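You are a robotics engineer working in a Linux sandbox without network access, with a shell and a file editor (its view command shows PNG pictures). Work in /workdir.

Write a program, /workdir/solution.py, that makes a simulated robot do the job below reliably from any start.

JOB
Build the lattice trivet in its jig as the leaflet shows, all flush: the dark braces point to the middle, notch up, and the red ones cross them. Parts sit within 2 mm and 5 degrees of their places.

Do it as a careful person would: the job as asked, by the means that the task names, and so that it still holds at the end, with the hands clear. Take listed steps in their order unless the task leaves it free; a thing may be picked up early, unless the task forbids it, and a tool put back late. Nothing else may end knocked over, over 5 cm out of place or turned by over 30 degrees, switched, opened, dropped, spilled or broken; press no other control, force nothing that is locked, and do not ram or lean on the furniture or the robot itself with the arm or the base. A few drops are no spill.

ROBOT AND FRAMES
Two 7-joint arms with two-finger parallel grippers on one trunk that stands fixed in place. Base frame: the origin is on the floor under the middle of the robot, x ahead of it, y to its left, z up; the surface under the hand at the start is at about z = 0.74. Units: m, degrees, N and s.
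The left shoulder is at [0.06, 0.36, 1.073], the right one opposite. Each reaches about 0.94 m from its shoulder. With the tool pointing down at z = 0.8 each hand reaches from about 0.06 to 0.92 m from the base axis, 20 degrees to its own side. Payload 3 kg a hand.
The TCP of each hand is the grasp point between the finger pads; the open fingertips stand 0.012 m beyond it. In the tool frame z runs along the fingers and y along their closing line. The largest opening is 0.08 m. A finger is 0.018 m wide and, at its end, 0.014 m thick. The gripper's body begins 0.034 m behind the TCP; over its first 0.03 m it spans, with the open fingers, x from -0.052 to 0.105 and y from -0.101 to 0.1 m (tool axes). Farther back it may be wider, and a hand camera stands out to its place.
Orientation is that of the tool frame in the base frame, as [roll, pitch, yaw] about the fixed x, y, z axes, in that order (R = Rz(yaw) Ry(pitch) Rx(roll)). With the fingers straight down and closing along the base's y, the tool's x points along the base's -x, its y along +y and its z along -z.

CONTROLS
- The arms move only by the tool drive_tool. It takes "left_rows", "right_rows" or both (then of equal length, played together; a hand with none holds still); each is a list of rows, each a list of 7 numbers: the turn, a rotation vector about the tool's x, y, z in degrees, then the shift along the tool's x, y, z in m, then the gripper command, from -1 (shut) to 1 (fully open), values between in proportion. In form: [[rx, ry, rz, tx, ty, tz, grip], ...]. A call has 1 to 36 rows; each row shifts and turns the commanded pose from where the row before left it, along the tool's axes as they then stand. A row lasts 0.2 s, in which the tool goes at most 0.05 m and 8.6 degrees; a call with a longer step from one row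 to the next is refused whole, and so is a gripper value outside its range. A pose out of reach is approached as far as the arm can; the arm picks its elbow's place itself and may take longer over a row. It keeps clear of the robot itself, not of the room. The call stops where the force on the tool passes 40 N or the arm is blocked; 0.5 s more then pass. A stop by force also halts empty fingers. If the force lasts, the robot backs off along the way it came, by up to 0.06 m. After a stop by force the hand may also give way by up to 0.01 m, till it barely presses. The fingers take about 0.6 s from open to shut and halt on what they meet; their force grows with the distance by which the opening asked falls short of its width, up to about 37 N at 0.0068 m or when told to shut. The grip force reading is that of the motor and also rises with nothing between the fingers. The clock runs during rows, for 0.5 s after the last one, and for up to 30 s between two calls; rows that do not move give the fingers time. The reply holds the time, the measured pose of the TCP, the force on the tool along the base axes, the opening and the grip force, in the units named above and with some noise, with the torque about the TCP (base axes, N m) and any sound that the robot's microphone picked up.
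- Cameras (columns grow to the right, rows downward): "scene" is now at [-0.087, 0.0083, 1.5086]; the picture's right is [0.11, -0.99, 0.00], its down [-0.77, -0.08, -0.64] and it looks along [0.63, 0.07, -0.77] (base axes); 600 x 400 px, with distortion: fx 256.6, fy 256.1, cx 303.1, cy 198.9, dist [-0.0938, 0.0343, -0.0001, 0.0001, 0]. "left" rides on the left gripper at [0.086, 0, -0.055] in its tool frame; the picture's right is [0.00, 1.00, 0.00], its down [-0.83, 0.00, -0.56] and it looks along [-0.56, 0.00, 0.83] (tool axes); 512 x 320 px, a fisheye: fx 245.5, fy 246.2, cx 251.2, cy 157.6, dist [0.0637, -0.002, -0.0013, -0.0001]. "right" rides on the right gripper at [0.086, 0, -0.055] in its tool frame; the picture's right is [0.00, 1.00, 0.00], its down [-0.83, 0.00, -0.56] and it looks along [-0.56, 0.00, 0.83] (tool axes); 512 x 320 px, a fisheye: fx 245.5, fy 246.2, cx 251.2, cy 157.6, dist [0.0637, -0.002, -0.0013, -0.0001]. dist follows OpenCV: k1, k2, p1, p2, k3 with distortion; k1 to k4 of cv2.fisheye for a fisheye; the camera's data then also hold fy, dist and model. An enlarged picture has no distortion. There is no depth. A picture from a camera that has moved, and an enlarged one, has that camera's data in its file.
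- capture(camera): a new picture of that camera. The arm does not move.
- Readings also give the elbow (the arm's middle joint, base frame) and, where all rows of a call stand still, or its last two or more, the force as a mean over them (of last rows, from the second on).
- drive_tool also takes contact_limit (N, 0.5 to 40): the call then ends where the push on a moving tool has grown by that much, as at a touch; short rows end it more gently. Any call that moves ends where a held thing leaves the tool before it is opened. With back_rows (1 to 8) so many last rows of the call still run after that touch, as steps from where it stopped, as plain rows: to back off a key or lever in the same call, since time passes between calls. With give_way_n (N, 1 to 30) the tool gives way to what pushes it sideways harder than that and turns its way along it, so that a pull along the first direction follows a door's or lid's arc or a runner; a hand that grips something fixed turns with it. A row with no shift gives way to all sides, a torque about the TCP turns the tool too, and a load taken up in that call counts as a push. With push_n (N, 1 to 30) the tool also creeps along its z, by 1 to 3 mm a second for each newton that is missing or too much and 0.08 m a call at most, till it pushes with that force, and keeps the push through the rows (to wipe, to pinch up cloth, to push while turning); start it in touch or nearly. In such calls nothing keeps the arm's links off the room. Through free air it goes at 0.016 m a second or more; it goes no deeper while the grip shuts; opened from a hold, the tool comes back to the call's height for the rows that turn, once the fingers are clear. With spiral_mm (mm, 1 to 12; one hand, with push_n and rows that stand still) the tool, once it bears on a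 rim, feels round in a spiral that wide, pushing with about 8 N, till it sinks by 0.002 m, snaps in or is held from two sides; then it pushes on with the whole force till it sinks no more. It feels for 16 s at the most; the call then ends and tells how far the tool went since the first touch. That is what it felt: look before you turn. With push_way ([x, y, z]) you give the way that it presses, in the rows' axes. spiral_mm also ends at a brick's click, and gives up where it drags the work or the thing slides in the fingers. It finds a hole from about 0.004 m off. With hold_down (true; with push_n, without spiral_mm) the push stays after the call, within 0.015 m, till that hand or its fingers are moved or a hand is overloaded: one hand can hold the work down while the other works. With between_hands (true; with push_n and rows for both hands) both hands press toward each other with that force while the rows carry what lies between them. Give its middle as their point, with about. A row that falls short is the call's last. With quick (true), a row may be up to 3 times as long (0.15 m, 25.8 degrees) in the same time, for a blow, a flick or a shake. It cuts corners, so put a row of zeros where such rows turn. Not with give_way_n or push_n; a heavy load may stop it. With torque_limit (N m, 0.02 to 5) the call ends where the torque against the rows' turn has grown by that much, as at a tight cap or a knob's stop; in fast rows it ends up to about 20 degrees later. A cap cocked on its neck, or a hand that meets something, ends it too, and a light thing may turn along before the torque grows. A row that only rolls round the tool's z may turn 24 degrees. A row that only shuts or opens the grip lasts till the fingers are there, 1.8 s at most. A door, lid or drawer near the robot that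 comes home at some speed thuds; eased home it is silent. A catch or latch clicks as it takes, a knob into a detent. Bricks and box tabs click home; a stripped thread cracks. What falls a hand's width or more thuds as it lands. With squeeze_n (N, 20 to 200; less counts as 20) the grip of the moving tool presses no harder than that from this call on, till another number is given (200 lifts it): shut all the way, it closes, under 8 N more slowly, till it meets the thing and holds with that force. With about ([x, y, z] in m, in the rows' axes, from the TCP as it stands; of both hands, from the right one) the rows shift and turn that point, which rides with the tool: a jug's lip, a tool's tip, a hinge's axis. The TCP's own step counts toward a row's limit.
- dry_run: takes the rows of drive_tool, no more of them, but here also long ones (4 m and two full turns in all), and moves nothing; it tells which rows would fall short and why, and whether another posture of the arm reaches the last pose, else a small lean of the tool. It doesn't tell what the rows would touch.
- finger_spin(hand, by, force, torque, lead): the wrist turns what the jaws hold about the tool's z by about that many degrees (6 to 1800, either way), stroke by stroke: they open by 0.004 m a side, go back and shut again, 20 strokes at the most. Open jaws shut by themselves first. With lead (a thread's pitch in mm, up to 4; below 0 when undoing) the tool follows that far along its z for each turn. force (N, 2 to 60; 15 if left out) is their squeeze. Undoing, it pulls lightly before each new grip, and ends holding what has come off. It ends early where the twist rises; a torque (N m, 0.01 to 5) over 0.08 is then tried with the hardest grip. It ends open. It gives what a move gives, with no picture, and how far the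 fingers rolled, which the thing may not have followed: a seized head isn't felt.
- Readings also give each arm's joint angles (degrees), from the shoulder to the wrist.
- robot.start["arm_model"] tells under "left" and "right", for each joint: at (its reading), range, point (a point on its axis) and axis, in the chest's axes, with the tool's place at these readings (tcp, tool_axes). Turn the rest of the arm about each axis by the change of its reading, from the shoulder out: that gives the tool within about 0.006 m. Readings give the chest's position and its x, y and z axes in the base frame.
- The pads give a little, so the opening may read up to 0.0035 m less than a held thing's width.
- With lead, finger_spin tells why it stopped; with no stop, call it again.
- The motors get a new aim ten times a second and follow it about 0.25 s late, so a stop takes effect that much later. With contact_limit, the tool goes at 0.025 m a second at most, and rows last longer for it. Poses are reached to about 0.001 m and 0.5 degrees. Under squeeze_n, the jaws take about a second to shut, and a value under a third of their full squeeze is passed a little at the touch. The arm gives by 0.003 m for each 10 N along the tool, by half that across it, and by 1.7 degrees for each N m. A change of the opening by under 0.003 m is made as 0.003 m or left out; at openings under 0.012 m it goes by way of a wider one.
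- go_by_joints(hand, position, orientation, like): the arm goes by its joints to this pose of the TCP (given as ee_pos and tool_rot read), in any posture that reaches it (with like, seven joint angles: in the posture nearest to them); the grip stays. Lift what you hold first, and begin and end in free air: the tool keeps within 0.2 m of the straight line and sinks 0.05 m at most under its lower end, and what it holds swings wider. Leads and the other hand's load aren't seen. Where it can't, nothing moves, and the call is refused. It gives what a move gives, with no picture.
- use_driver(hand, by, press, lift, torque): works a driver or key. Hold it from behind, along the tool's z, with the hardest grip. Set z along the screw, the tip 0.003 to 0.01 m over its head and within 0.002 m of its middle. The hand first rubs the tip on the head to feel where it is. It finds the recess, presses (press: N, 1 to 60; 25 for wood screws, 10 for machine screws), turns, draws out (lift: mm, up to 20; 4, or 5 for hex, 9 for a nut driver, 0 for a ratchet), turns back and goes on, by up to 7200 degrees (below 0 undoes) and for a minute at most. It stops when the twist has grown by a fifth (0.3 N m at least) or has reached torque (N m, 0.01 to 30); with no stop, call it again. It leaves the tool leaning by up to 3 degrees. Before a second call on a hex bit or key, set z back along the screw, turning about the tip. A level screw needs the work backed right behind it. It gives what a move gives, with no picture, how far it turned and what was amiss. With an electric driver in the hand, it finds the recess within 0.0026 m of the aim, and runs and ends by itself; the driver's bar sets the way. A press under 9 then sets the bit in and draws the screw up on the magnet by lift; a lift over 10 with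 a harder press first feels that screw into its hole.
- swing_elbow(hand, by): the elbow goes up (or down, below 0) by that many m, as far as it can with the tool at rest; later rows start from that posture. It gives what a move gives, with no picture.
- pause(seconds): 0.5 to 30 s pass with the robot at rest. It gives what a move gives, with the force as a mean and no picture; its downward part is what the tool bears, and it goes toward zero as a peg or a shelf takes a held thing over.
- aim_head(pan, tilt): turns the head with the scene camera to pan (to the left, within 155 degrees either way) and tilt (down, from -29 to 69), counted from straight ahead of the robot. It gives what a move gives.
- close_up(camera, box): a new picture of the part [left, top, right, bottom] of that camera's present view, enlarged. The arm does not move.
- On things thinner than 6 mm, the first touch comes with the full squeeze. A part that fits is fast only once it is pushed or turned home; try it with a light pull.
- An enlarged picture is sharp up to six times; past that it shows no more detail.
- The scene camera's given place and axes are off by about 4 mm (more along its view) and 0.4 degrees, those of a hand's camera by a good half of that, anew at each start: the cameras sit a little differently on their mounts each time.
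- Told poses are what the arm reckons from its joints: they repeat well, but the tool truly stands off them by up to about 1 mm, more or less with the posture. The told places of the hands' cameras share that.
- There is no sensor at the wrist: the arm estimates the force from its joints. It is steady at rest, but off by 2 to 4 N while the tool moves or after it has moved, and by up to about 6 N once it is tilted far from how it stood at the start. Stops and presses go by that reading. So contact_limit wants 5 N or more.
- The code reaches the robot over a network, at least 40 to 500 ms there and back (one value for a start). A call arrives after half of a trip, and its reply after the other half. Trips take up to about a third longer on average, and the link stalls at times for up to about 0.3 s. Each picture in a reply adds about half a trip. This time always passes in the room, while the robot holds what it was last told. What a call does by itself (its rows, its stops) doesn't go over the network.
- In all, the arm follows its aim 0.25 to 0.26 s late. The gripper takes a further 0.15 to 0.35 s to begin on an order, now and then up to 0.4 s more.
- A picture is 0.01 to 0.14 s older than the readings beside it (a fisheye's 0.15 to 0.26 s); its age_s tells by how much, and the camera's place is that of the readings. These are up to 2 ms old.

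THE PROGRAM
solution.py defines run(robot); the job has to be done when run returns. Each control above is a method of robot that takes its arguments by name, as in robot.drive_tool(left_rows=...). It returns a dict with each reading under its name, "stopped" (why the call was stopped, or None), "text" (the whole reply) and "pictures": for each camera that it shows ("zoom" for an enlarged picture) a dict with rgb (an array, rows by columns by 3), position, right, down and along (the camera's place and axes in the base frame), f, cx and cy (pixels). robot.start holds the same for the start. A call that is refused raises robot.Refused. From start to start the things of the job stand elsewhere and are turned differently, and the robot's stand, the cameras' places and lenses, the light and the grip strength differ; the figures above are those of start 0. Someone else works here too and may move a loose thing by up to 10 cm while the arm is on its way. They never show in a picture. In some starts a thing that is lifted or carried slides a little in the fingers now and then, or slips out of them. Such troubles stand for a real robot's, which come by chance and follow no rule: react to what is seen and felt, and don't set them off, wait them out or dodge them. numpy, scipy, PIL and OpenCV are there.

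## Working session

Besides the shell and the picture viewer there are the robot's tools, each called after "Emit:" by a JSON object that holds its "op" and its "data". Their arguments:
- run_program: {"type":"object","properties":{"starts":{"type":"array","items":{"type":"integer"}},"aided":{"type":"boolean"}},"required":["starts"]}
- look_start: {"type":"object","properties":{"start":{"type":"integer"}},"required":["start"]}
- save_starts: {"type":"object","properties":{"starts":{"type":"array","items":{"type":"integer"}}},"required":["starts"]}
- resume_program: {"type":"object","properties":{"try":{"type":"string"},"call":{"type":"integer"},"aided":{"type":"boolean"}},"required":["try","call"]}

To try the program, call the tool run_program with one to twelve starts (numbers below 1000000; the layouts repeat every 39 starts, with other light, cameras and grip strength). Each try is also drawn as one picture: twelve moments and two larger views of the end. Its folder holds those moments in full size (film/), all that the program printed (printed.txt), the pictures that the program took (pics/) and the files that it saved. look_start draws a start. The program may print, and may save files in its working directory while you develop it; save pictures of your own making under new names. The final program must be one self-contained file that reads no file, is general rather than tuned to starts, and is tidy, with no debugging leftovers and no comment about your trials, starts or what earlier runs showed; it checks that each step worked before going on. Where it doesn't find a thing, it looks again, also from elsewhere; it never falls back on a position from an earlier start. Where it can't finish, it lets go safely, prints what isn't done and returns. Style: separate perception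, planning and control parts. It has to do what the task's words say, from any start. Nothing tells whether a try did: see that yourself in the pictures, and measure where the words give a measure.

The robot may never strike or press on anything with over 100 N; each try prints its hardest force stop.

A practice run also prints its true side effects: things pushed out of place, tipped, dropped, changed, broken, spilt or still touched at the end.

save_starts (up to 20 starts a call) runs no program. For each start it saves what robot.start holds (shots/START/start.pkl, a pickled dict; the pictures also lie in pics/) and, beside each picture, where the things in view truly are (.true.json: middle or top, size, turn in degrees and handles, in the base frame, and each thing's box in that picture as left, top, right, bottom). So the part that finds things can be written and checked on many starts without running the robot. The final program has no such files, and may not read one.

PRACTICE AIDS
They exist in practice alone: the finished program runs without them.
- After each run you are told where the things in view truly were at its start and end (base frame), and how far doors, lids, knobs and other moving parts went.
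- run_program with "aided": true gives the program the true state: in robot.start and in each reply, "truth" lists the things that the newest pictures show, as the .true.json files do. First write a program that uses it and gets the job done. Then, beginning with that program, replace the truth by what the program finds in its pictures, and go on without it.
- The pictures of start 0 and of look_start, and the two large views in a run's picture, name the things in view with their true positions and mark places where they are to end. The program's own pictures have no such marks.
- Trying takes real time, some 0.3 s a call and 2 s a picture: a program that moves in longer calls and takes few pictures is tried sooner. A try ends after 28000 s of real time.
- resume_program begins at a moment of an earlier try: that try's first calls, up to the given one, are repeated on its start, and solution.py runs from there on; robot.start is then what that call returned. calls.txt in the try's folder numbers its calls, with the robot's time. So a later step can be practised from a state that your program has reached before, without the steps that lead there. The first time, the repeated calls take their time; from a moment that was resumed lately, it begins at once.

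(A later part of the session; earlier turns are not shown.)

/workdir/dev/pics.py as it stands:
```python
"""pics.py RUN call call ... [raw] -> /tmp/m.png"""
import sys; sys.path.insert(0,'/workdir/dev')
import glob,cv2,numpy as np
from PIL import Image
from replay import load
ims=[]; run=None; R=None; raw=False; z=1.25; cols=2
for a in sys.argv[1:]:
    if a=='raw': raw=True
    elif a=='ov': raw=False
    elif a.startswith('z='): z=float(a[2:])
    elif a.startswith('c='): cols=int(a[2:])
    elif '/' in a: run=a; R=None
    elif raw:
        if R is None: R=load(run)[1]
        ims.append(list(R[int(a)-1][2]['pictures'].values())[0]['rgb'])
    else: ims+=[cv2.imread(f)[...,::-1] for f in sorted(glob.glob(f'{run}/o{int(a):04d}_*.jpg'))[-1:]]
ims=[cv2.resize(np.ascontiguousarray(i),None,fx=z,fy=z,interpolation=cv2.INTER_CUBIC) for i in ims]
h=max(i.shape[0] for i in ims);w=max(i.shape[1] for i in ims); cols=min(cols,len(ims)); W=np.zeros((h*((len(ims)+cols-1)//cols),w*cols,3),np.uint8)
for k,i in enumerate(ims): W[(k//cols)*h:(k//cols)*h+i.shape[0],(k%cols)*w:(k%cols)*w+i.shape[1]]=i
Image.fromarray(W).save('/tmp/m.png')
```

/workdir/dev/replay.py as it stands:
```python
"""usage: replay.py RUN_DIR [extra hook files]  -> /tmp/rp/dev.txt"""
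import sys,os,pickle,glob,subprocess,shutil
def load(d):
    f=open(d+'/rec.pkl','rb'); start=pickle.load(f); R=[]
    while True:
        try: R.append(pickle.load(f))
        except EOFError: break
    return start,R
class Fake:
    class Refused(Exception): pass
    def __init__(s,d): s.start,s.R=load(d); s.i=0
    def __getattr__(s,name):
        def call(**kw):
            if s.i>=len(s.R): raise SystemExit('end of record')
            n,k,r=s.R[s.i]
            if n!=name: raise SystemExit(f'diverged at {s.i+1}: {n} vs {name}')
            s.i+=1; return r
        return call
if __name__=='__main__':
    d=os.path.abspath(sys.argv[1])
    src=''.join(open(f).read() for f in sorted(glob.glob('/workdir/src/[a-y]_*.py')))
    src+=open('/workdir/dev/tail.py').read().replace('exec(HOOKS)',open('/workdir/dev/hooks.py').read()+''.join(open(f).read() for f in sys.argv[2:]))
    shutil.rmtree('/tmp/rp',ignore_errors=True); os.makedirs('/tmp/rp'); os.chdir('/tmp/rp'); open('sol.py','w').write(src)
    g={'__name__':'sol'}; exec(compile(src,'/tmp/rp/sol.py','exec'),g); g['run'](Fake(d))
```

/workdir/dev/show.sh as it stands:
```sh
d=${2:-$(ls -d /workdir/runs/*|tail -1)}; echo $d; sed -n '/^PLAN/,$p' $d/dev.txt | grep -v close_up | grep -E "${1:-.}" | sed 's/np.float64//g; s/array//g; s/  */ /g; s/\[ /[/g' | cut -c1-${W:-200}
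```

```bash
cd /workdir && W=400 bash dev/show.sh 'PLAN|SETTLE|SURVEY|SETBACK' runs/018_start2; grep SURVEY runs/018_start2/dev.txt | head -1; cat runs/018_start2/printed.txt | tail -20; python3 dev/pics.py runs/018_start2 36 143 159 165 z=1.2
```

```text
runs/018_start2
PLAN lower bar 1 right 0.28 [433.8 -89.16] pick [180, 0, -89] put [717.51 34.68] [-180, 0, -90] 24
 SETTLE [-1.06 -0.09 -0. -0. 0. 0.39] 180 0.02 [-0.11 -0.05 -0.27 -0.32]
SETBACK a bar is not where it was
SURVEY leaflet [168.28 90.65 2.33] 16 [('r', 180, [607, 418], 14), ('r', 180, [705, 373], -1), ('r', 180, [453, 350], 27), ('r', 180, [761, 431], -28), ('b', 0, [533, -218], -68), ('b', 180, [609, 199], -4), ('b', 180, [635, 338], 4), ('b', 180, [564, 296], 2), ('b', 180, [618, 262], 0), ('b', 0, [429, -89], -90), ('b', 0, [899, -305], -73), ('b', 0, [649, -249], 82), ('d', 0, [699, -454], 13), ('
PLAN lower bar 1 right 0.28 [429.12 -88.62] pick [180, 0, -90] put [717.51 34.68] [-180, 0, -90] 24
 SETTLE [0.39 -9.97 -0.23 0. 0. 0.14] 0 0.95 [1.67 1.17 0.44 0.05]
PLAN lower bar 2 right 0.3 [533.23 -218.29] pick [180, 0, -68] put [655.51 34.76] [-180, 0, -90] 24
 SETTLE [-4.02 -9.06 -0.04 0. 0. 0.13] 0 0.95 [1.78 1.15 0.38 0.07]
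PLAN lower bar 3 right 0.34 [649.22 -249.14] pick [-180, 0, -98] put [593.51 34.84] [-180, 0, -90] 24
 SETTLE [-1.06 9.89 -0.41 0. 0. 0.24] 0 0.91 [1.51 1.1 0.2 0.42]
PLAN lower bar 4 right 3.86 [898.69 -305.28] pick [-166, 0, -73] put [550.07 -318.11] [-180, 0, -120] 19
 SETTLE [-7.59 -6.27 -0.08 0. 0. -0.57] 90 0.24 [0.15 0.14 0.28 0.16]
SETBACK a bar is not where it was
SURVEY leaflet [194.42 100.49 2.76] 13 [('b', 180, [614, 200], -4), ('b', 0, [935, -317], -72), ('b', 0, [764, 12], 89), ('b', 180, [456, -568], -3), ('b', 180, [908, -594], -3), ('b', 0, [1022, -300], 90), ('d', 0, [715, -467], 10), ('d', 0, [744, -141], -81), ('d', 0, [778, -238], -19), ('d', 0, [791, -313], -16), ('d', 0, [736, -584], -3), ('d', 270, [617, -581], -2), ('d', 180, [712, -95], -29
 SETTLE [-6. -2.24 0.51 -0. 0. -0.54] 180 0.92 [0.44 0.98 0.05 0.13]
 SETTLE [5.68 3.42 -0.2 -0. -0. 3.16] 180 0.43 [0.1 0.48 0.01 0.29]
SETBACK a bar is not where it was
SURVEY leaflet [194.3 100.64 2.84] 8 [('b', 180, [614, 199], -4), ('b', 0, [935, -317], -72), ('b', 0, [764, 12], 90), ('b', 90, [680, -91], -2), ('d', 0, [744, -141], -81), ('d', 0, [779, -238], -19), ('d', 0, [791, -313], -16), ('d', 180, [713, -95], -29)]
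SURVEY leaflet [167.79  91.25   4.39] 16 [('r', 180, [603, 415], 14), ('r', 180, [701, 370], -1), ('r', 180, [451, 347], 27), ('r', 180, [755, 427], -27), ('b', 0, [541, -220], -67), ('b', 180, [633, 336], 4), ('b', 180, [563, 294], 2), ('b', 180, [617, 261], 0), ('b', 180, [609, 198], -4), ('b', 0, [911, -307], -72), ('b', 0, [434, -89], -89), ('b', 0, [658, -253], 83), ('d', 0, [713, -460], 14), ('d', 0, [732, -136], -80), ('d', 0, [766, -231], -19), ('d', 0, [780, -304], -15)]
~~~~~~~~^^^^^^^^^^^^^^^^^^^^^^^^^^^^^^^^^^^^^^^^^^^^^^^^^^^^^^^^^^^^^^^^^^^^^^^^^^^^
  File "solution.py", line 1239, in inspect
    arm, scene, part = self.arms[carry.side], self.scene, carry.part
                                 ^^^^^^^^^^
AttributeError: 'NoneType' object has no attribute 'side'
```

View /tmp/m.png

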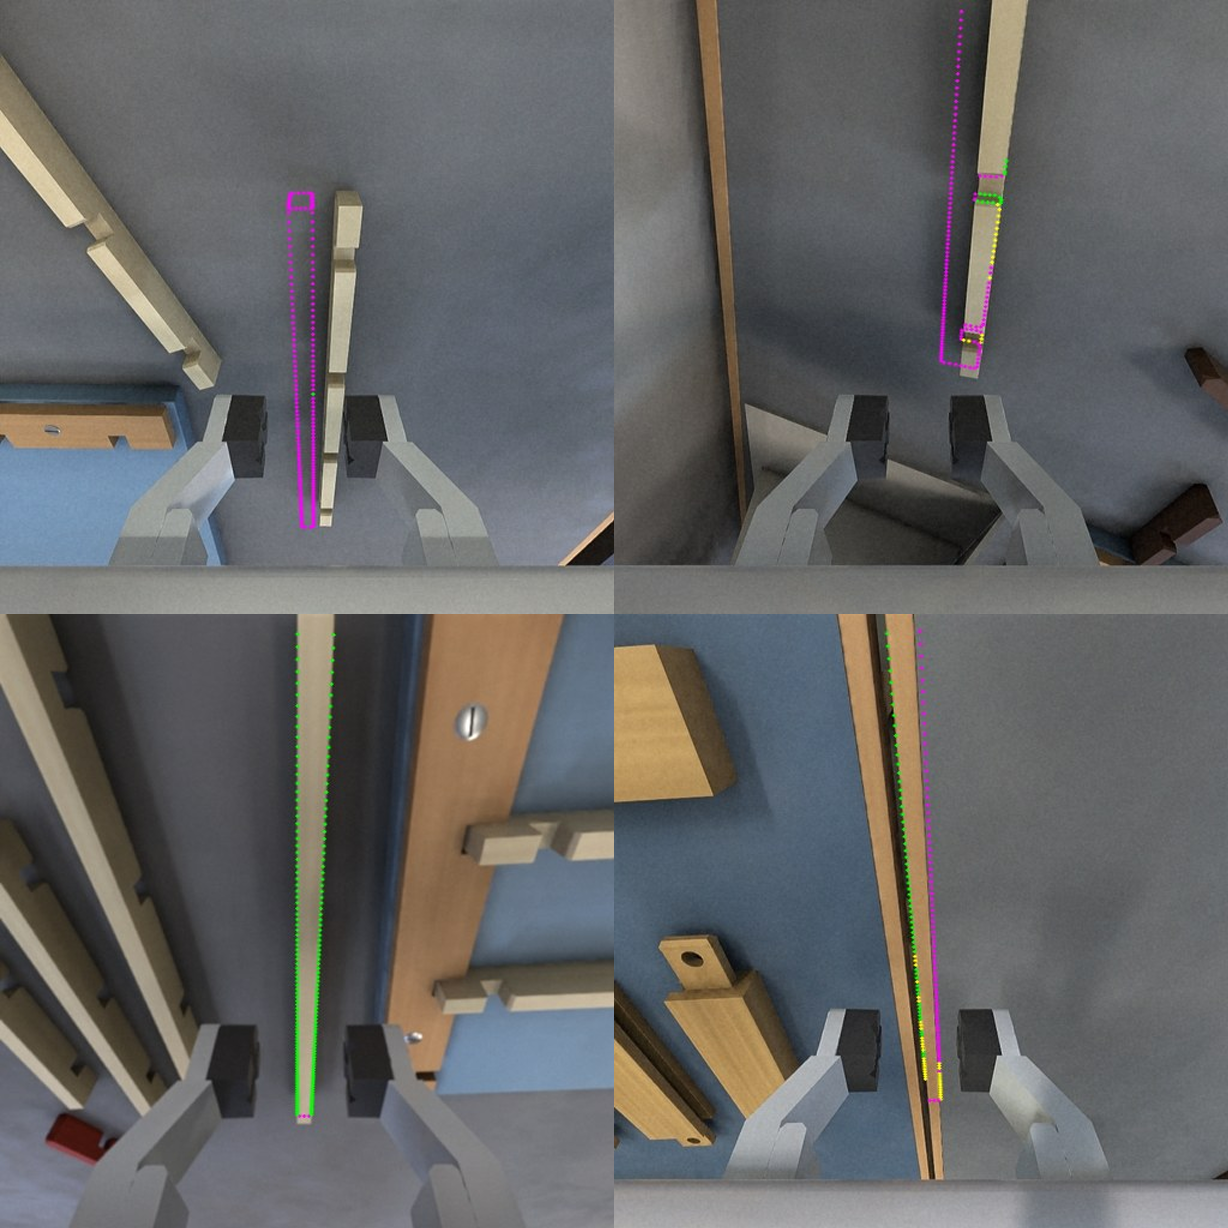

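```bash
cd /workdir && grep CAL runs/018_start*/dev.txt; python3 dev/pics.py runs/018_start2 32 155 z=1.0 c=1
```

```text
runs/018_start0/dev.txt:CAL right mount [ 0.24  1.23 -3.8   0.2   0.03 -0.07] jig [624.63 135.73 752.2    0.     0.     0.27] [np.float64(0.94), np.float64(0.93), np.float64(0.95)]
runs/018_start0/dev.txt:CAL left mount [ 3.8  -1.03 -2.37 -0.02  0.24 -0.2 ] jig [625.96 136.16 752.8    0.     0.     0.29] [np.float64(0.86), np.float64(0.95), np.float64(0.94)]
runs/018_start1/dev.txt:CAL right mount [-0.67 -0.48  1.94 -0.25 -0.07 -0.03] jig [674.63  35.49 752.     0.     0.    -0.09] [np.float64(0.92), np.float64(0.93), np.float64(0.93)]
runs/018_start1/dev.txt:CAL left mount [ 1.72  1.72  2.24 -0.16  0.06 -0.07] jig [675.46  34.54 753.2    0.     0.    -0.11] [np.float64(0.94), np.float64(0.95), np.float64(0.95)]
runs/018_start2/dev.txt:CAL right mount [ 0.22  0.26 -6.62 -0.08  0.04 -0.05] jig [624.42  34.81 752.1    0.     0.    -0.07] [np.float64(0.94), np.float64(0.93), np.float64(0.93)]
runs/018_start2/dev.txt:CAL left mount [ 2.24 -1.16  3.78 -0.25  0.22  0.07] jig [624.59  34.79 752.1    0.     0.    -0.07] [np.float64(0.92), np.float64(0.92), np.float64(0.9)]
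runs/018_start3/dev.txt:CAL right mount [-0.88  0.64 -0.85 -0.25 -0.05 -0.08] jig [624.4  -15.6  751.9    0.     0.    -0.08] [np.float64(0.94), np.float64(0.94), np.float64(0.94)]
runs/018_start3/dev.txt:CAL left mount [ 1.82 -0.21 -1.57 -0.24  0.1   0.02] jig [624.31 -14.78 751.7    0.     0.    -0.15] [np.float64(0.94), np.float64(0.95), np.float64(0.95)]
runs/018_start4/dev.txt:CAL right mount [ 1.12  1.83 -3.78 -0.18  0.23 -0.02] jig [674.37  35.43 752.1    0.     0.    -0.  ] [np.float64(0.93), np.float64(0.91), np.float64(0.92)]
runs/018_start4/dev.txt:CAL left mount [-0.61  3.36  1.45 -0.16 -0.06  0.17] jig [674.4   34.74 752.5    0.     0.    -0.19] [np.float64(0.94), np.float64(0.95), np.float64(0.94)]
runs/018_start5/dev.txt:CAL right mount [-2.4   0.03  1.   -0.02 -0.09  0.09] jig [724.54  35.3  752.2    0.     0.     0.09] [np.float64(0.95), np.float64(0.92), np.float64(0.94)]
runs/018_start5/dev.txt:CAL left mount [-0.52  0.1   1.78  0.18  0.03  0.08] jig [724.75  34.68 752.2    0.     0.    -0.01] [np.float64(0.93), np.float64(0.91), np.float64(0.93)]
runs/018_start6/dev.txt:CAL right mount [-2.1   1.97  0.57  0.07  0.07  0.11] jig [625.22  35.7  752.2    0.     0.     0.32] [np.float64(0.92), np.float64(0.92), np.float64(0.93)]
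runs/018_start6/dev.txt:CAL left mount [ 0.35  2.42 -3.5  -0.1  -0.06 -0.  ] jig [624.29  34.19 751.7    0.     0.    -0.27] [np.float64(0.94), np.float64(0.94), np.float64(0.93)]
runs/018_start7/dev.txt:CAL right mount [ 0.99 -0.64  2.21  0.09 -0.03 -0.03] jig [724.07  35.36 752.2    0.     0.     0.14] [np.float64(0.93), np.float64(0.91), np.float64(0.91)]
runs/018_start7/dev.txt:CAL left mount [-1.5  -1.15 -3.44 -0.09  0.03  0.2 ] jig [724.67  34.6  752.2    0.     0.    -0.11] [np.float64(0.91), np.float64(0.92), np.float64(0.9)]
```

View /tmp/m.png

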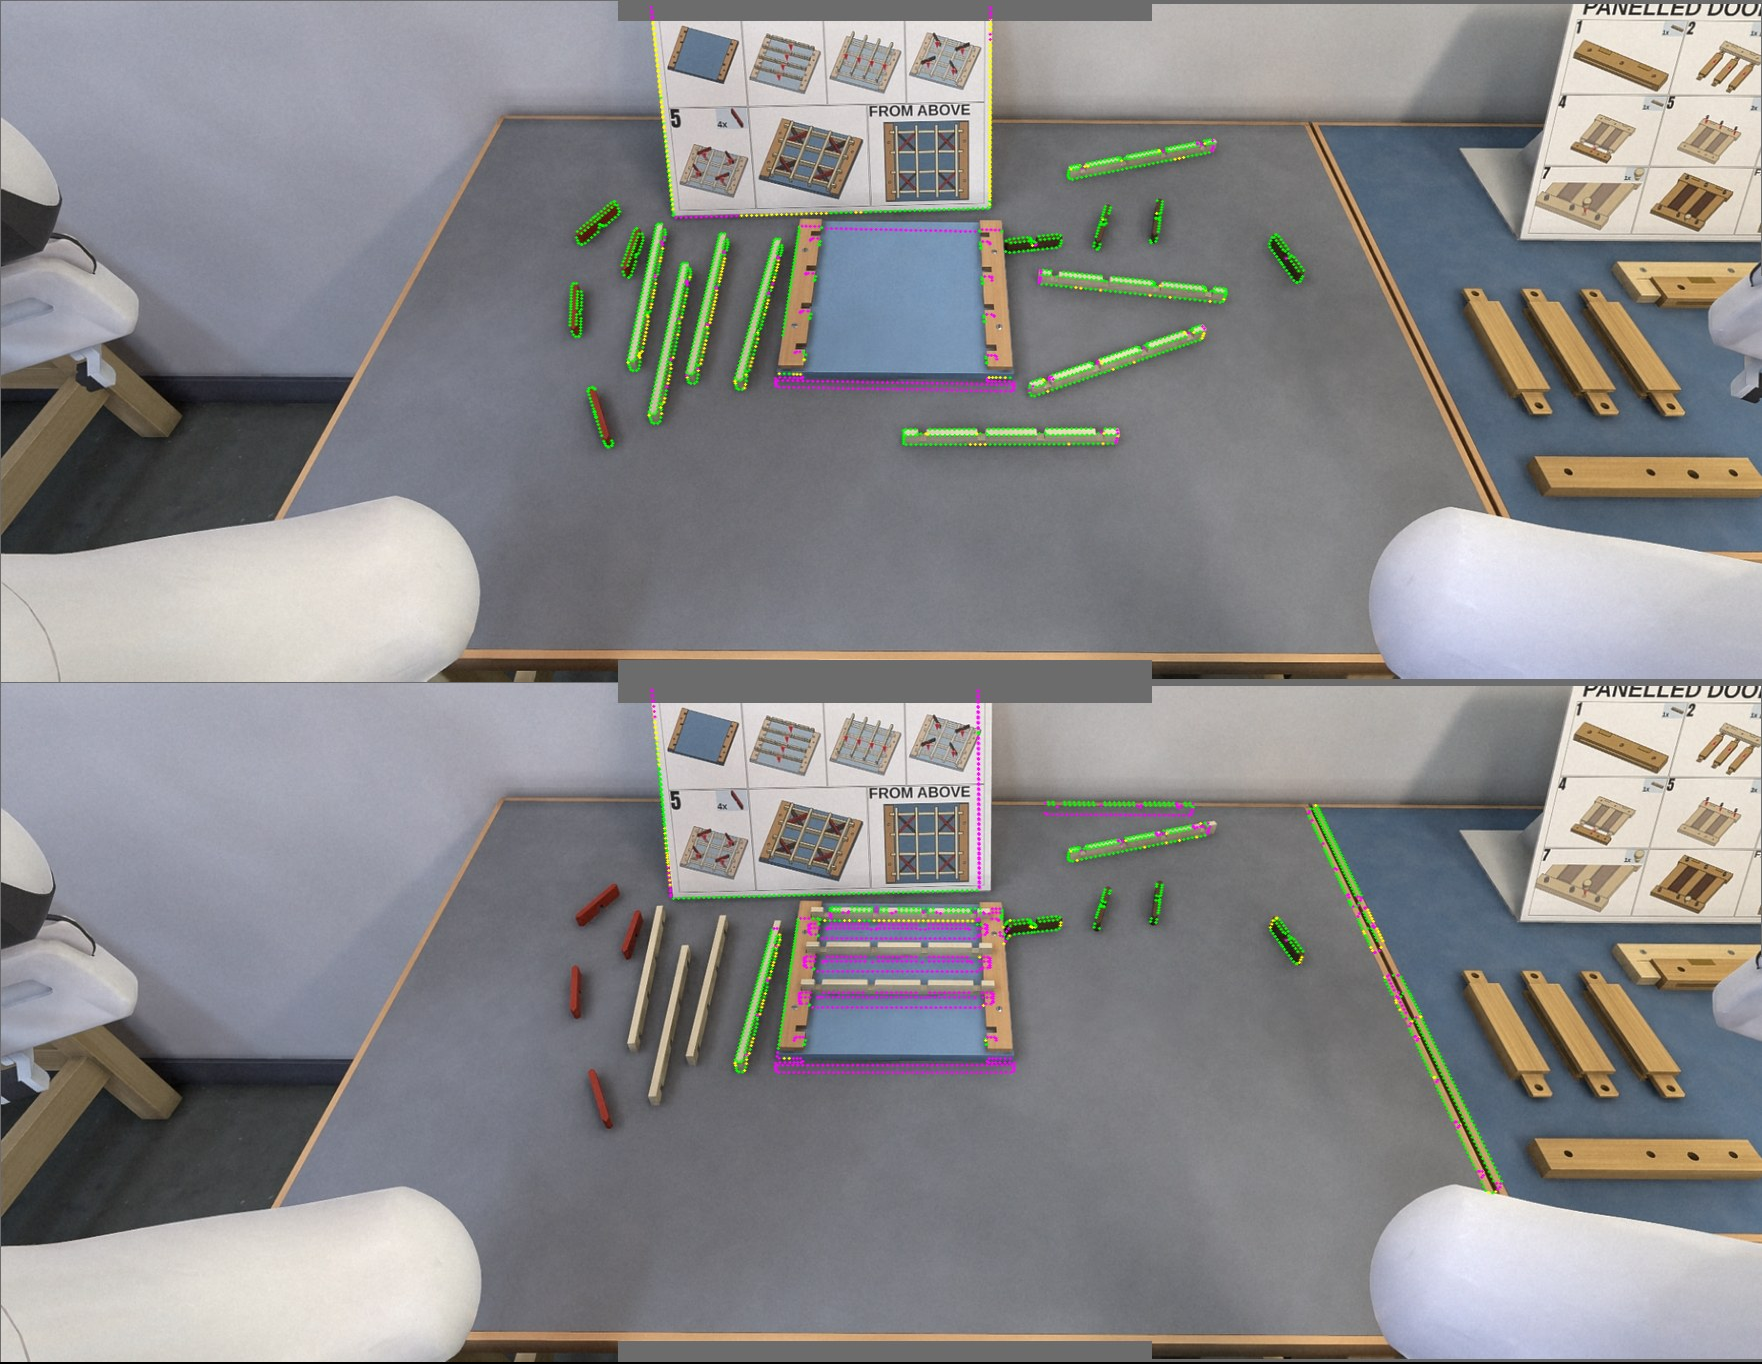

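```bash
cd /workdir && W=260 bash dev/show.sh '.' runs/018_start5 | sed -n '/#98 /,$p' | head -60; python3 dev/pics.py runs/018_start5 $(ls runs/018_start5 | grep -E '^o01' | sed 's/o0*\([0-9]*\)_.*/\1/' | tail -4) z=1.0 c=2; ls runs/018_start5 | grep -E '^o01'
```

```text
 #98 t=224.1 r n=1 [646.9 -304.4 809.6] [-179.7, 0.1, -102.8] F [-3.4, -2.5, 2.6] w 0.0242 
 SETTLE [0.16 0.27 -0.21 0. 0. 0.03] 0 0.84 [1.56 1.12 0.33 0.33]
 #100 t=226.2 r n=3 [647.1 -304. 777.1] [-179.6, 0.1, -102.8] F [-2.3, -1.7, -0.9] w 0.0242 
 #101 t=227.6 r n=3 [647.2 -303.9 775.5] [-179.6, 0.1, -102.8] F [-4.5, -0.6, -0.9] w 0.0242 
 #102 t=229.3 r n=5 [646.7 -303.7 761.3] [-179.7, 0.1, -102.8] F [-0.5, -1.0, 0.1] w 0.0242 
 #103 t=230.7 r n=1 [646.7 -303.7 761.4] [-179.7, 0.1, -102.8] F [-0.5, -1.0, 0.0] w 0.0072 
 #104 t=232.1 r n=3 [646.7 -303.9 812.9] [-179.7, 0.0, -102.8] F [-1.3, -0.8, -2.5] w 0.0072 
 #105 t=234.5 r n=12 [691.8 -110.6 813.2] [-179.5, 0.2, -93.2] F [-1.2, 0.2, 0.0] w 0.0 stopped in row 8 (right hand): the held thing left the tool; the commanded pose is now the
SETBACK a bar is not in the right hand
 #106 t=235.6 r n=2 [691.9 -110.9 813.3] [-179.5, 0.2, -93.3] F [0.5, -0.3, 0.4] w 0.0 
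 #107 t=236.8 l n=2 [279.4 659.7 999.7] [179.9, 0.2, -150.4] F [-0.2, -0.3, -0.8] w 0.0 
 #108 t=244.3 r n=34 [283.9 -665.1 995.9] [179.7, 0.3, 150.6] F [-0.4, 0.8, -0.3] w 0.0 
 #109 t=245.3 r n=1 [280.4 -659.7 999.9] [179.7, 0.2, 150.7] F [-1.3, -0.3, -0.7] w 0.0 
 #110 aim_head 
 #111 capture 
SURVEY leaflet [156.13 48.61 2.13] 13 [('r', 180, [820, 410], 9), ('r', 180, [679, 454], 11), ('r', 180, [620, 387], -14), ('r', 180, [723, 391], -18), ('b', 180, [728, 346], 0), ('b', 180, [730, 285], 1), ('b', 180, [735, 250], 0), ('b', 180, [693, 217], 5), 
PLAN lower bar 3 right 0.37 [719.44 -253.32] pick [-180, 0, -93] put [693.65 34.97] [180, 0, -90] 24
 #118 t=261.7 r n=26 [714.2 -310.4 814.5] [-179.5, 0.2, -92.2] F [-2.3, -1.6, -1.1] w 0.024 
 #119 t=262.7 r n=1 [716.6 -315. 810.1] [-179.5, 0.2, -92.2] F [-1.0, -2.3, -1.6] w 0.024 
 SETTLE [0.3 0.75 0.27 0. 0. 0.04] 0 0.86 [1.57 1.14 0.33 0.25]
 #121 t=264.7 r n=3 [715.8 -314.8 775. ] [-179.5, 0.2, -92.2] F [-0.5, -0.9, 0.5] w 0.024 
 #122 t=266.1 r n=3 [715.9 -314.7 777. ] [-179.4, 0.2, -92.2] F [-3.7, -0.9, -1.0] w 0.024 
 #123 t=268.0 r n=6 [715.7 -314.4 761.1] [-179.4, 0.2, -92.2] F [-2.1, -0.4, 1.3] w 0.024 
 #124 t=269.4 r n=1 [715.7 -314.4 761.2] [-179.4, 0.2, -92.2] F [-1.9, -0.5, 1.4] w 0.0072 
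 #125 t=270.8 r n=3 [715.2 -315.3 812.8] [-179.5, 0.1, -92.2] F [-2.4, -1.8, -0.9] w 0.0072 
 #126 t=273.9 r n=12 [690.1 -26.9 813. ] [-179.6, 0.4, -89.2] F [-2.4, -0.2, -0.7] w 0.007 
 #127 t=274.9 r n=1 [693.7 -26.6 813. ] [-179.6, 0.4, -89.2] F [-4.0, -0.9, -0.5] w 0.007 
 SIGHT h [0.55 0.4 -0.19 -0.19 0.29 0.04] arm [0.09 -0.73 -0.11 -0. ] part-goal [-0.19 0.41 40.48 -0.1 -0.08 0.72] sup 0.78 0.89 lat [0. 0. 0.]
 HEIGHTS [40.34 40.63]
 #129 t=277.4 r n=3 [695.3 -24.9 792.2] [-179.2, 1.6, -90.0] F [-6.8, -2.2, 14.3] w 0.0074 
 #130 t=278.8 r n=3 [695.8 -24.7 791.4] [-178.9, 2.1, -89.8] F [-7.5, -3.4, 25.0] w 0.0074 
 #131 t=280.1 r n=3 [694.8 -24.2 786.3] [-179.2, 2.4, -89.8] F [-4.2, -0.9, 27.7] w 0.0077 
 #132 t=281.5 r n=3 [693.4 -24.6 783.4] [-179.3, 2.5, -90.0] F [-4.0, 2.6, 27.9] w 0.0075 
 SIGHT h [0.41 0.33 -7.7 0.05 7. -0.1 ] arm [0.02 -0.58 -0.16 0.03] part-goal [0.51 -0.07 13.51 -0.62 4.5 -0.02] sup 0.55 0.85 lat [0. 0. 0.]
 HEIGHTS [22.3 4.72]
 #134 t=284.0 r n=4 [694.3 -24.9 782.6] [-179.5, 8.2, -89.8] F [-4.2, -0.4, 36.8] w 0.0077 
 #135 t=285.1 r n=3 [696.1 -25.3 783.1] [-179.7, 8.0, -89.4] F [-3.4, -2.5, 3.9] w 0.0077 stopped in row 2 (right hand): the force on the tool passed its limit at 40 N (the reading
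SETBACK the right hand met something
 #136 t=286.3 r n=2 [695.2 -25.1 803.8] [-179.7, 8.2, -89.6] F [-1.8, 0.1, -2.1] w 0.0077 
 #137 t=287.2 r n=1 [696.4 -25.1 805.9] [-179.7, 8.2, -89.6] F [-3.3, 0.0, -0.7] w 0.0077 
SETBACK there is no room for a bar
 #138 t=288.5 r n=2 [696.3 -25.1 805.8] [-179.7, 8.2, -89.6] F [-3.4, -0.1, -0.5] w 0.0077 
SETBACK there is no room for a bar
 #139 t=289.7 r n=2 [696.3 -25.1 805.8] [-179.7, 8.2, -89.6] F [-3.4, -0.1, -0.5] w 0.0077 
SETBACK there is no room for a bar
 #140 t=291.0 r n=2 [696.3 -25.1 805.8] [-179.7, 8.2, -89.6] F [-3.4, 0.1, -0.5] w 0.0077 
SETBACK there is no room for a bar
 #141 t=299.1 r n=36 [280. -659.6 999.6] [-180.0, 0.0, 150.3] F [-0.9, -2.5, -1.9] w 0.0077 
 #142 t=300.3 r n=2 [279.4 -659.7 999.4] [180.0, 0.0, 149.8] F [-1.9, 0.1, -1.5] w 0.0077 
real time 324.9118733406067
o0117_survey.jpg
o0120_settle.jpg
o0128_sight.jpg
o0133_sight.jpg
```

View /tmp/m.png

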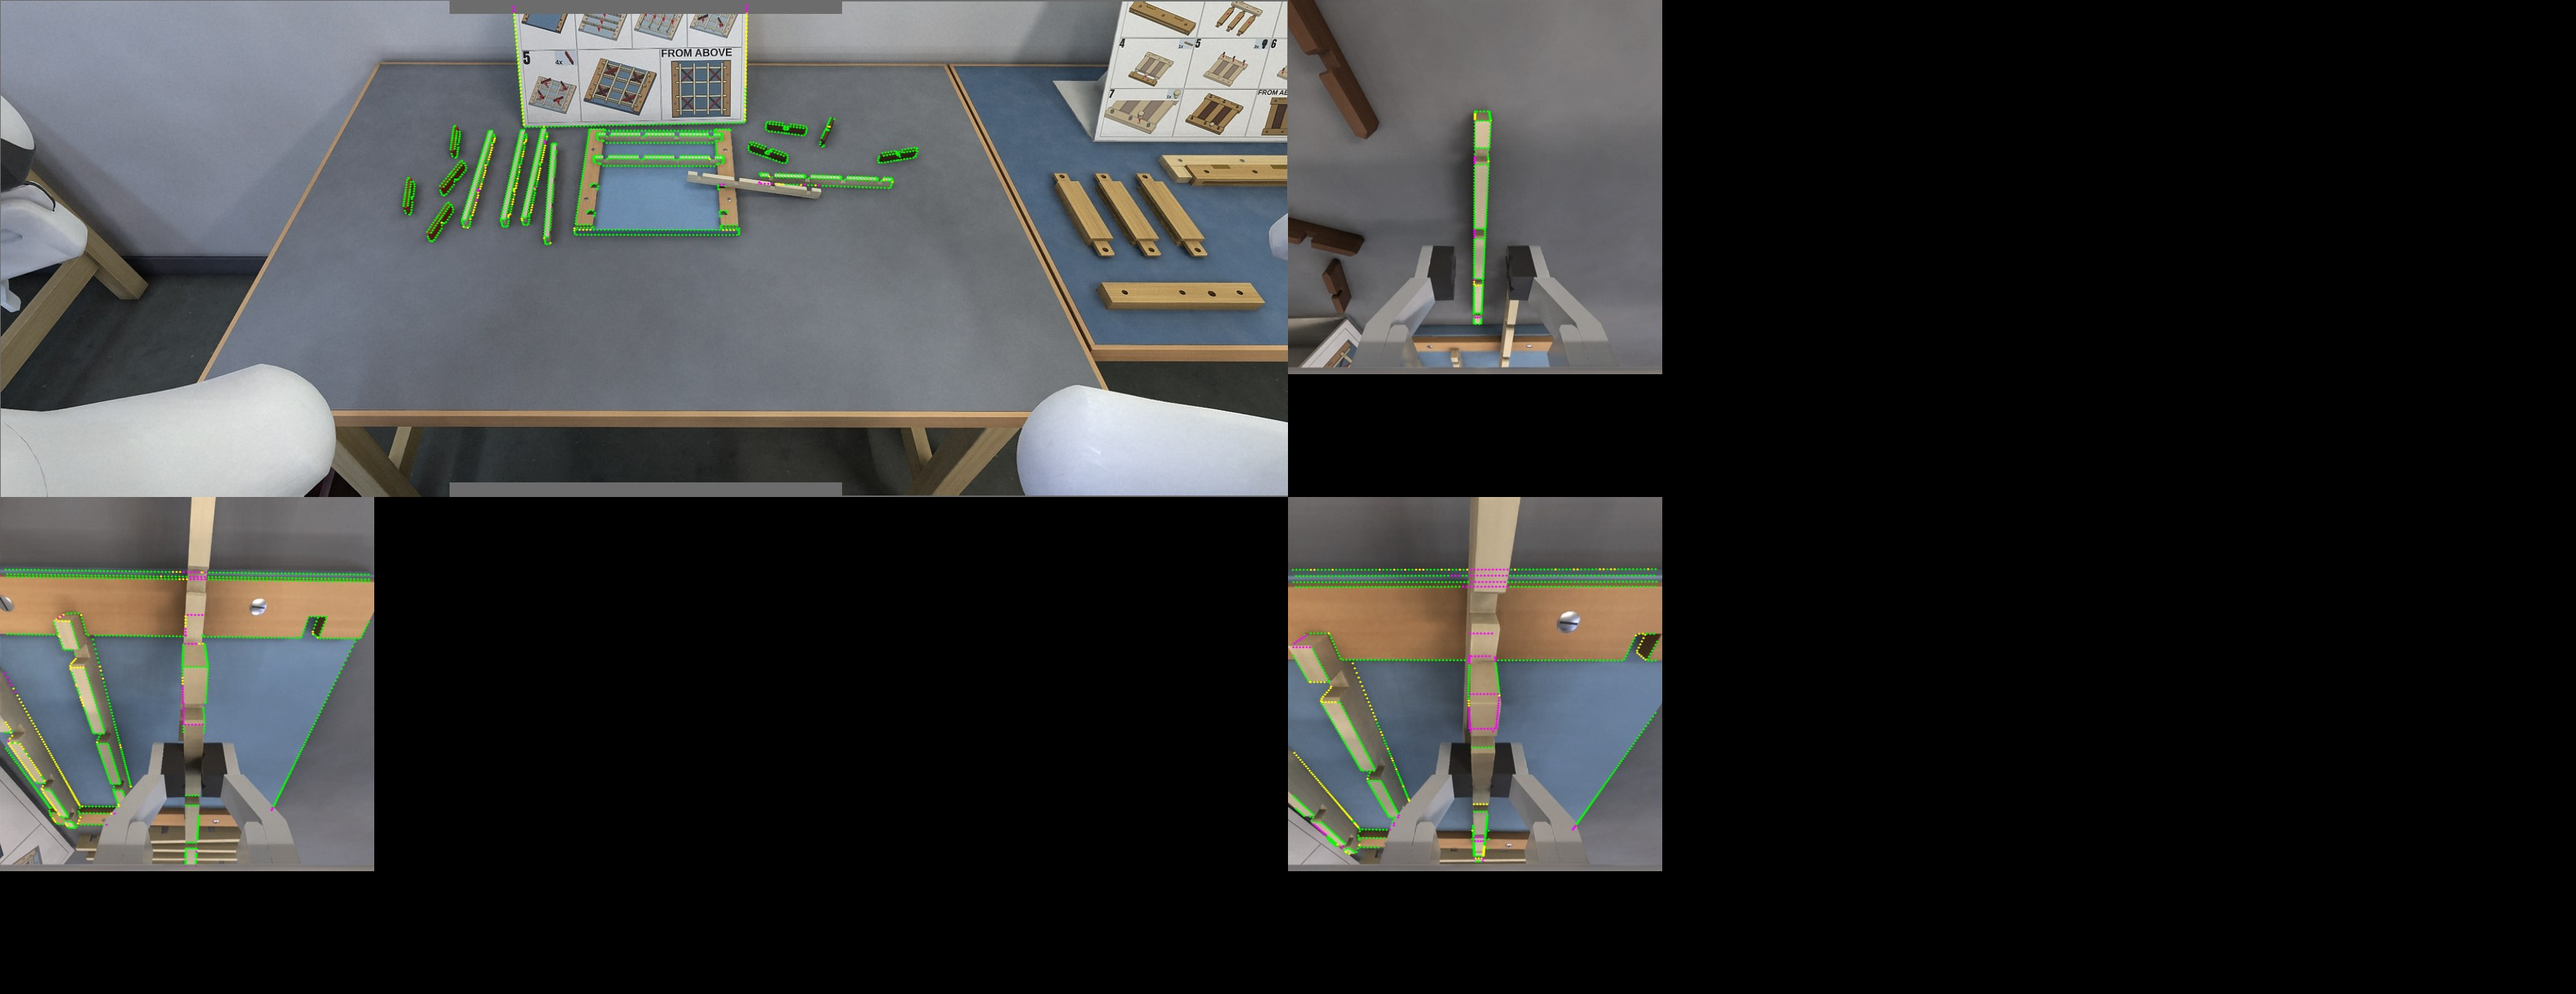

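```bash
cd /workdir && W=420 bash dev/show.sh 'PLAN|SETTLE|SURVEY|SETBACK' runs/018_start7 | sed -n '9,40p' | cut -c1-330; python3 dev/pics.py runs/018_start7 178 298 313 $(ls runs/018_start7 | grep -E 'settle' | sed 's/o0*\([0-9]*\)_.*/\1/' | awk '$1>160 && $1<178' | tail -1) z=1.0 c=4
```

```text
 SETTLE [4.29 -2.6 0.42 0. 0. -0.4 ] 0 0.88 [1.58 1.12 0.33 0.28]
 SETTLE [1.89 -6.91 0.46 0. 0. -0.27] 0 0.91 [1.46 0.99 0.34 0.02]
PLAN lower bar 3 right 0.36 [712.84 -344.4 ] pick [-180, 0, -84] put [693.37 34.97] [180, 0, -90] 24
 SETTLE [0.21 -0.05 0.17 0. 0. 0.08] 0 0.83 [1.47 1.13 0.22 0.28]
 SETTLE [0.7 -6.79 0.46 0. 0. -0.13] 0 0.92 [1.45 1.02 0.39 0.03]
PLAN lower bar 4 right 0.39 [753.91 -244.72] pick [180, 0, -90] put [631.37 34.96] [180, 0, -90] 24
 SETTLE [0.21 0.1 0.09 0. 0. 0.03] 0 0.82 [1.49 1.11 0.32 0.28]
PLAN upper bar 1 left 0.37 [719.19 323.69] pick [180, 0, 3] put [724.38 3.98] [-180, 0, -180] 24
 SETTLE [1.69 11.68 0.09 0. -0. -0.87] 0 0.68 [0.72 0.69 0.05 0.19]
PLAN upper bar 1 left 0.5 [774.04 281.26] pick [180, 0, 8] put [724.38 3.98] [-180, 0, -180] 24
 SETTLE [2.1 5.55 0.21 0. -0. 1.32] 180 0.48 [0.67 0.72 0.07 0.19]
SETBACK a bar is not where it was
SURVEY leaflet [169.29 -19.77 1.5 ] 12 [('r', 180, [857, 431], 37), ('r', 180, [570, 279], 0), ('r', 180, [682, 372], -5), ('r', 180, [637, 432], -21), ('b', 0, [720, 335], 2), ('b', 180, [774, 289], 8), ('b', 180, [672, 221], -1), ('b', 180, [734, 249], 0), ('d', 0, [916, -273], -61), ('d', 0, [779, -424], 35), ('d', 0, [832, -
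PLAN upper bar 1 left 0.47 [773.9 288.86] pick [180, 0, 8] put [724.38 3.98] [-180, 0, -180] 24
 SETTLE [1.02 1.6 0.3 0. 0. -0.3 ] 180 0.91 [0.69 1.19 0.14 0.17]
PLAN upper bar 2 left 1.1 [672.34 221.48] pick [180, 0, -1] put [724.94 65.57] [180, 0, 180] 14
 SETTLE [0.82 1.54 0.15 0. 0. -0.33] 180 0.9 [0.69 1.18 0.15 0.12]
PLAN upper bar 3 left 1.0 [734.25 248.64] pick [180, 0, 0] put [724.53 -58.57] [180, 0, 180] 24
 SETTLE [0.57 1.67 0.38 0. -0. -0.25] 180 0.92 [0.64 1.19 0.11 0.12]
SETBACK no part for upper bar 4 can be taken
SURVEY leaflet [168.06 -30.49 1.38] 10 [('r', 180, [857, 423], 37), ('r', 180, [569, 271], 0), ('r', 180, [682, 364], -6), ('r', 180, [637, 426], -22), ('b', 180, [719, 325], 2), ('b', 180, [729, -103], 0), ('d', 0, [915, -287], -61), ('d', 0, [778, -439], 36), ('d', 0, [831, -202], 65), ('d', 0, [783, -246], 86)]
PLAN upper bar 4 left 0.99 [719.04 324.79] pick [180, 0, 2] put [725.01 127.53] [180, 0, 0] 24
 SETTLE [1.62 9.72 0.07 -0. 0. 0.49] 180 0.57 [0.25 0.85 0.03 0.2 ]
PLAN dark brace 1 right 7.38 [778.24 -439.2 ] pick [180, 21, -144] put [786.69 96.68] [180, 21, -135] 23
 SETTLE [5.38 7.18 -0.07 0. 0. 4.38] 270 0.23 [-0.02 -0.05 0.11 0.14]
SETBACK a dark brace is not where it was
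SURVEY leaflet [167.96 -30.91 1.39] 9 [('r', 180, [857, 423], 37), ('r', 180, [570, 270], 0), ('r', 180, [682, 364], -6), ('r', 180, [637, 425], -22), ('b', 180, [729, -103], 0), ('d', 0, [915, -287], -61), ('d', 0, [832, -202], 65), ('d', 0, [778, -439], 36), ('d', 0, [783, -246], 86)]
PLAN dark brace 1 right 7.38 [778.38 -439.17] pick [180, 21, -144] put [786.69 96.68] [180, 21, -135] 23
 SETTLE [7.65 5.6 0.05 0. 0. -3.35] 90 0.14 [-0.07 -0.1 0.1 0.09]
SETBACK a dark brace is not where it was
SURVEY leaflet [168.02 -30.76 1.39] 9 [('r', 180, [857, 423], 37), ('r', 180, [569, 270], 0), ('r', 180, [682, 364], -6), ('r', 180, [637, 426], -22), ('b', 180, [728, -103], 0), ('d', 0, [915, -287], -61), ('d', 0, [778, -439], 36), ('d', 0, [832, -202], 65), ('d', 0, [783, -246], 86)]
PLAN dark brace 1 right 7.38 [778.36 -439.19] pick [180, 21, -144] put [786.69 96.68] [180, 21, -135] 23
```

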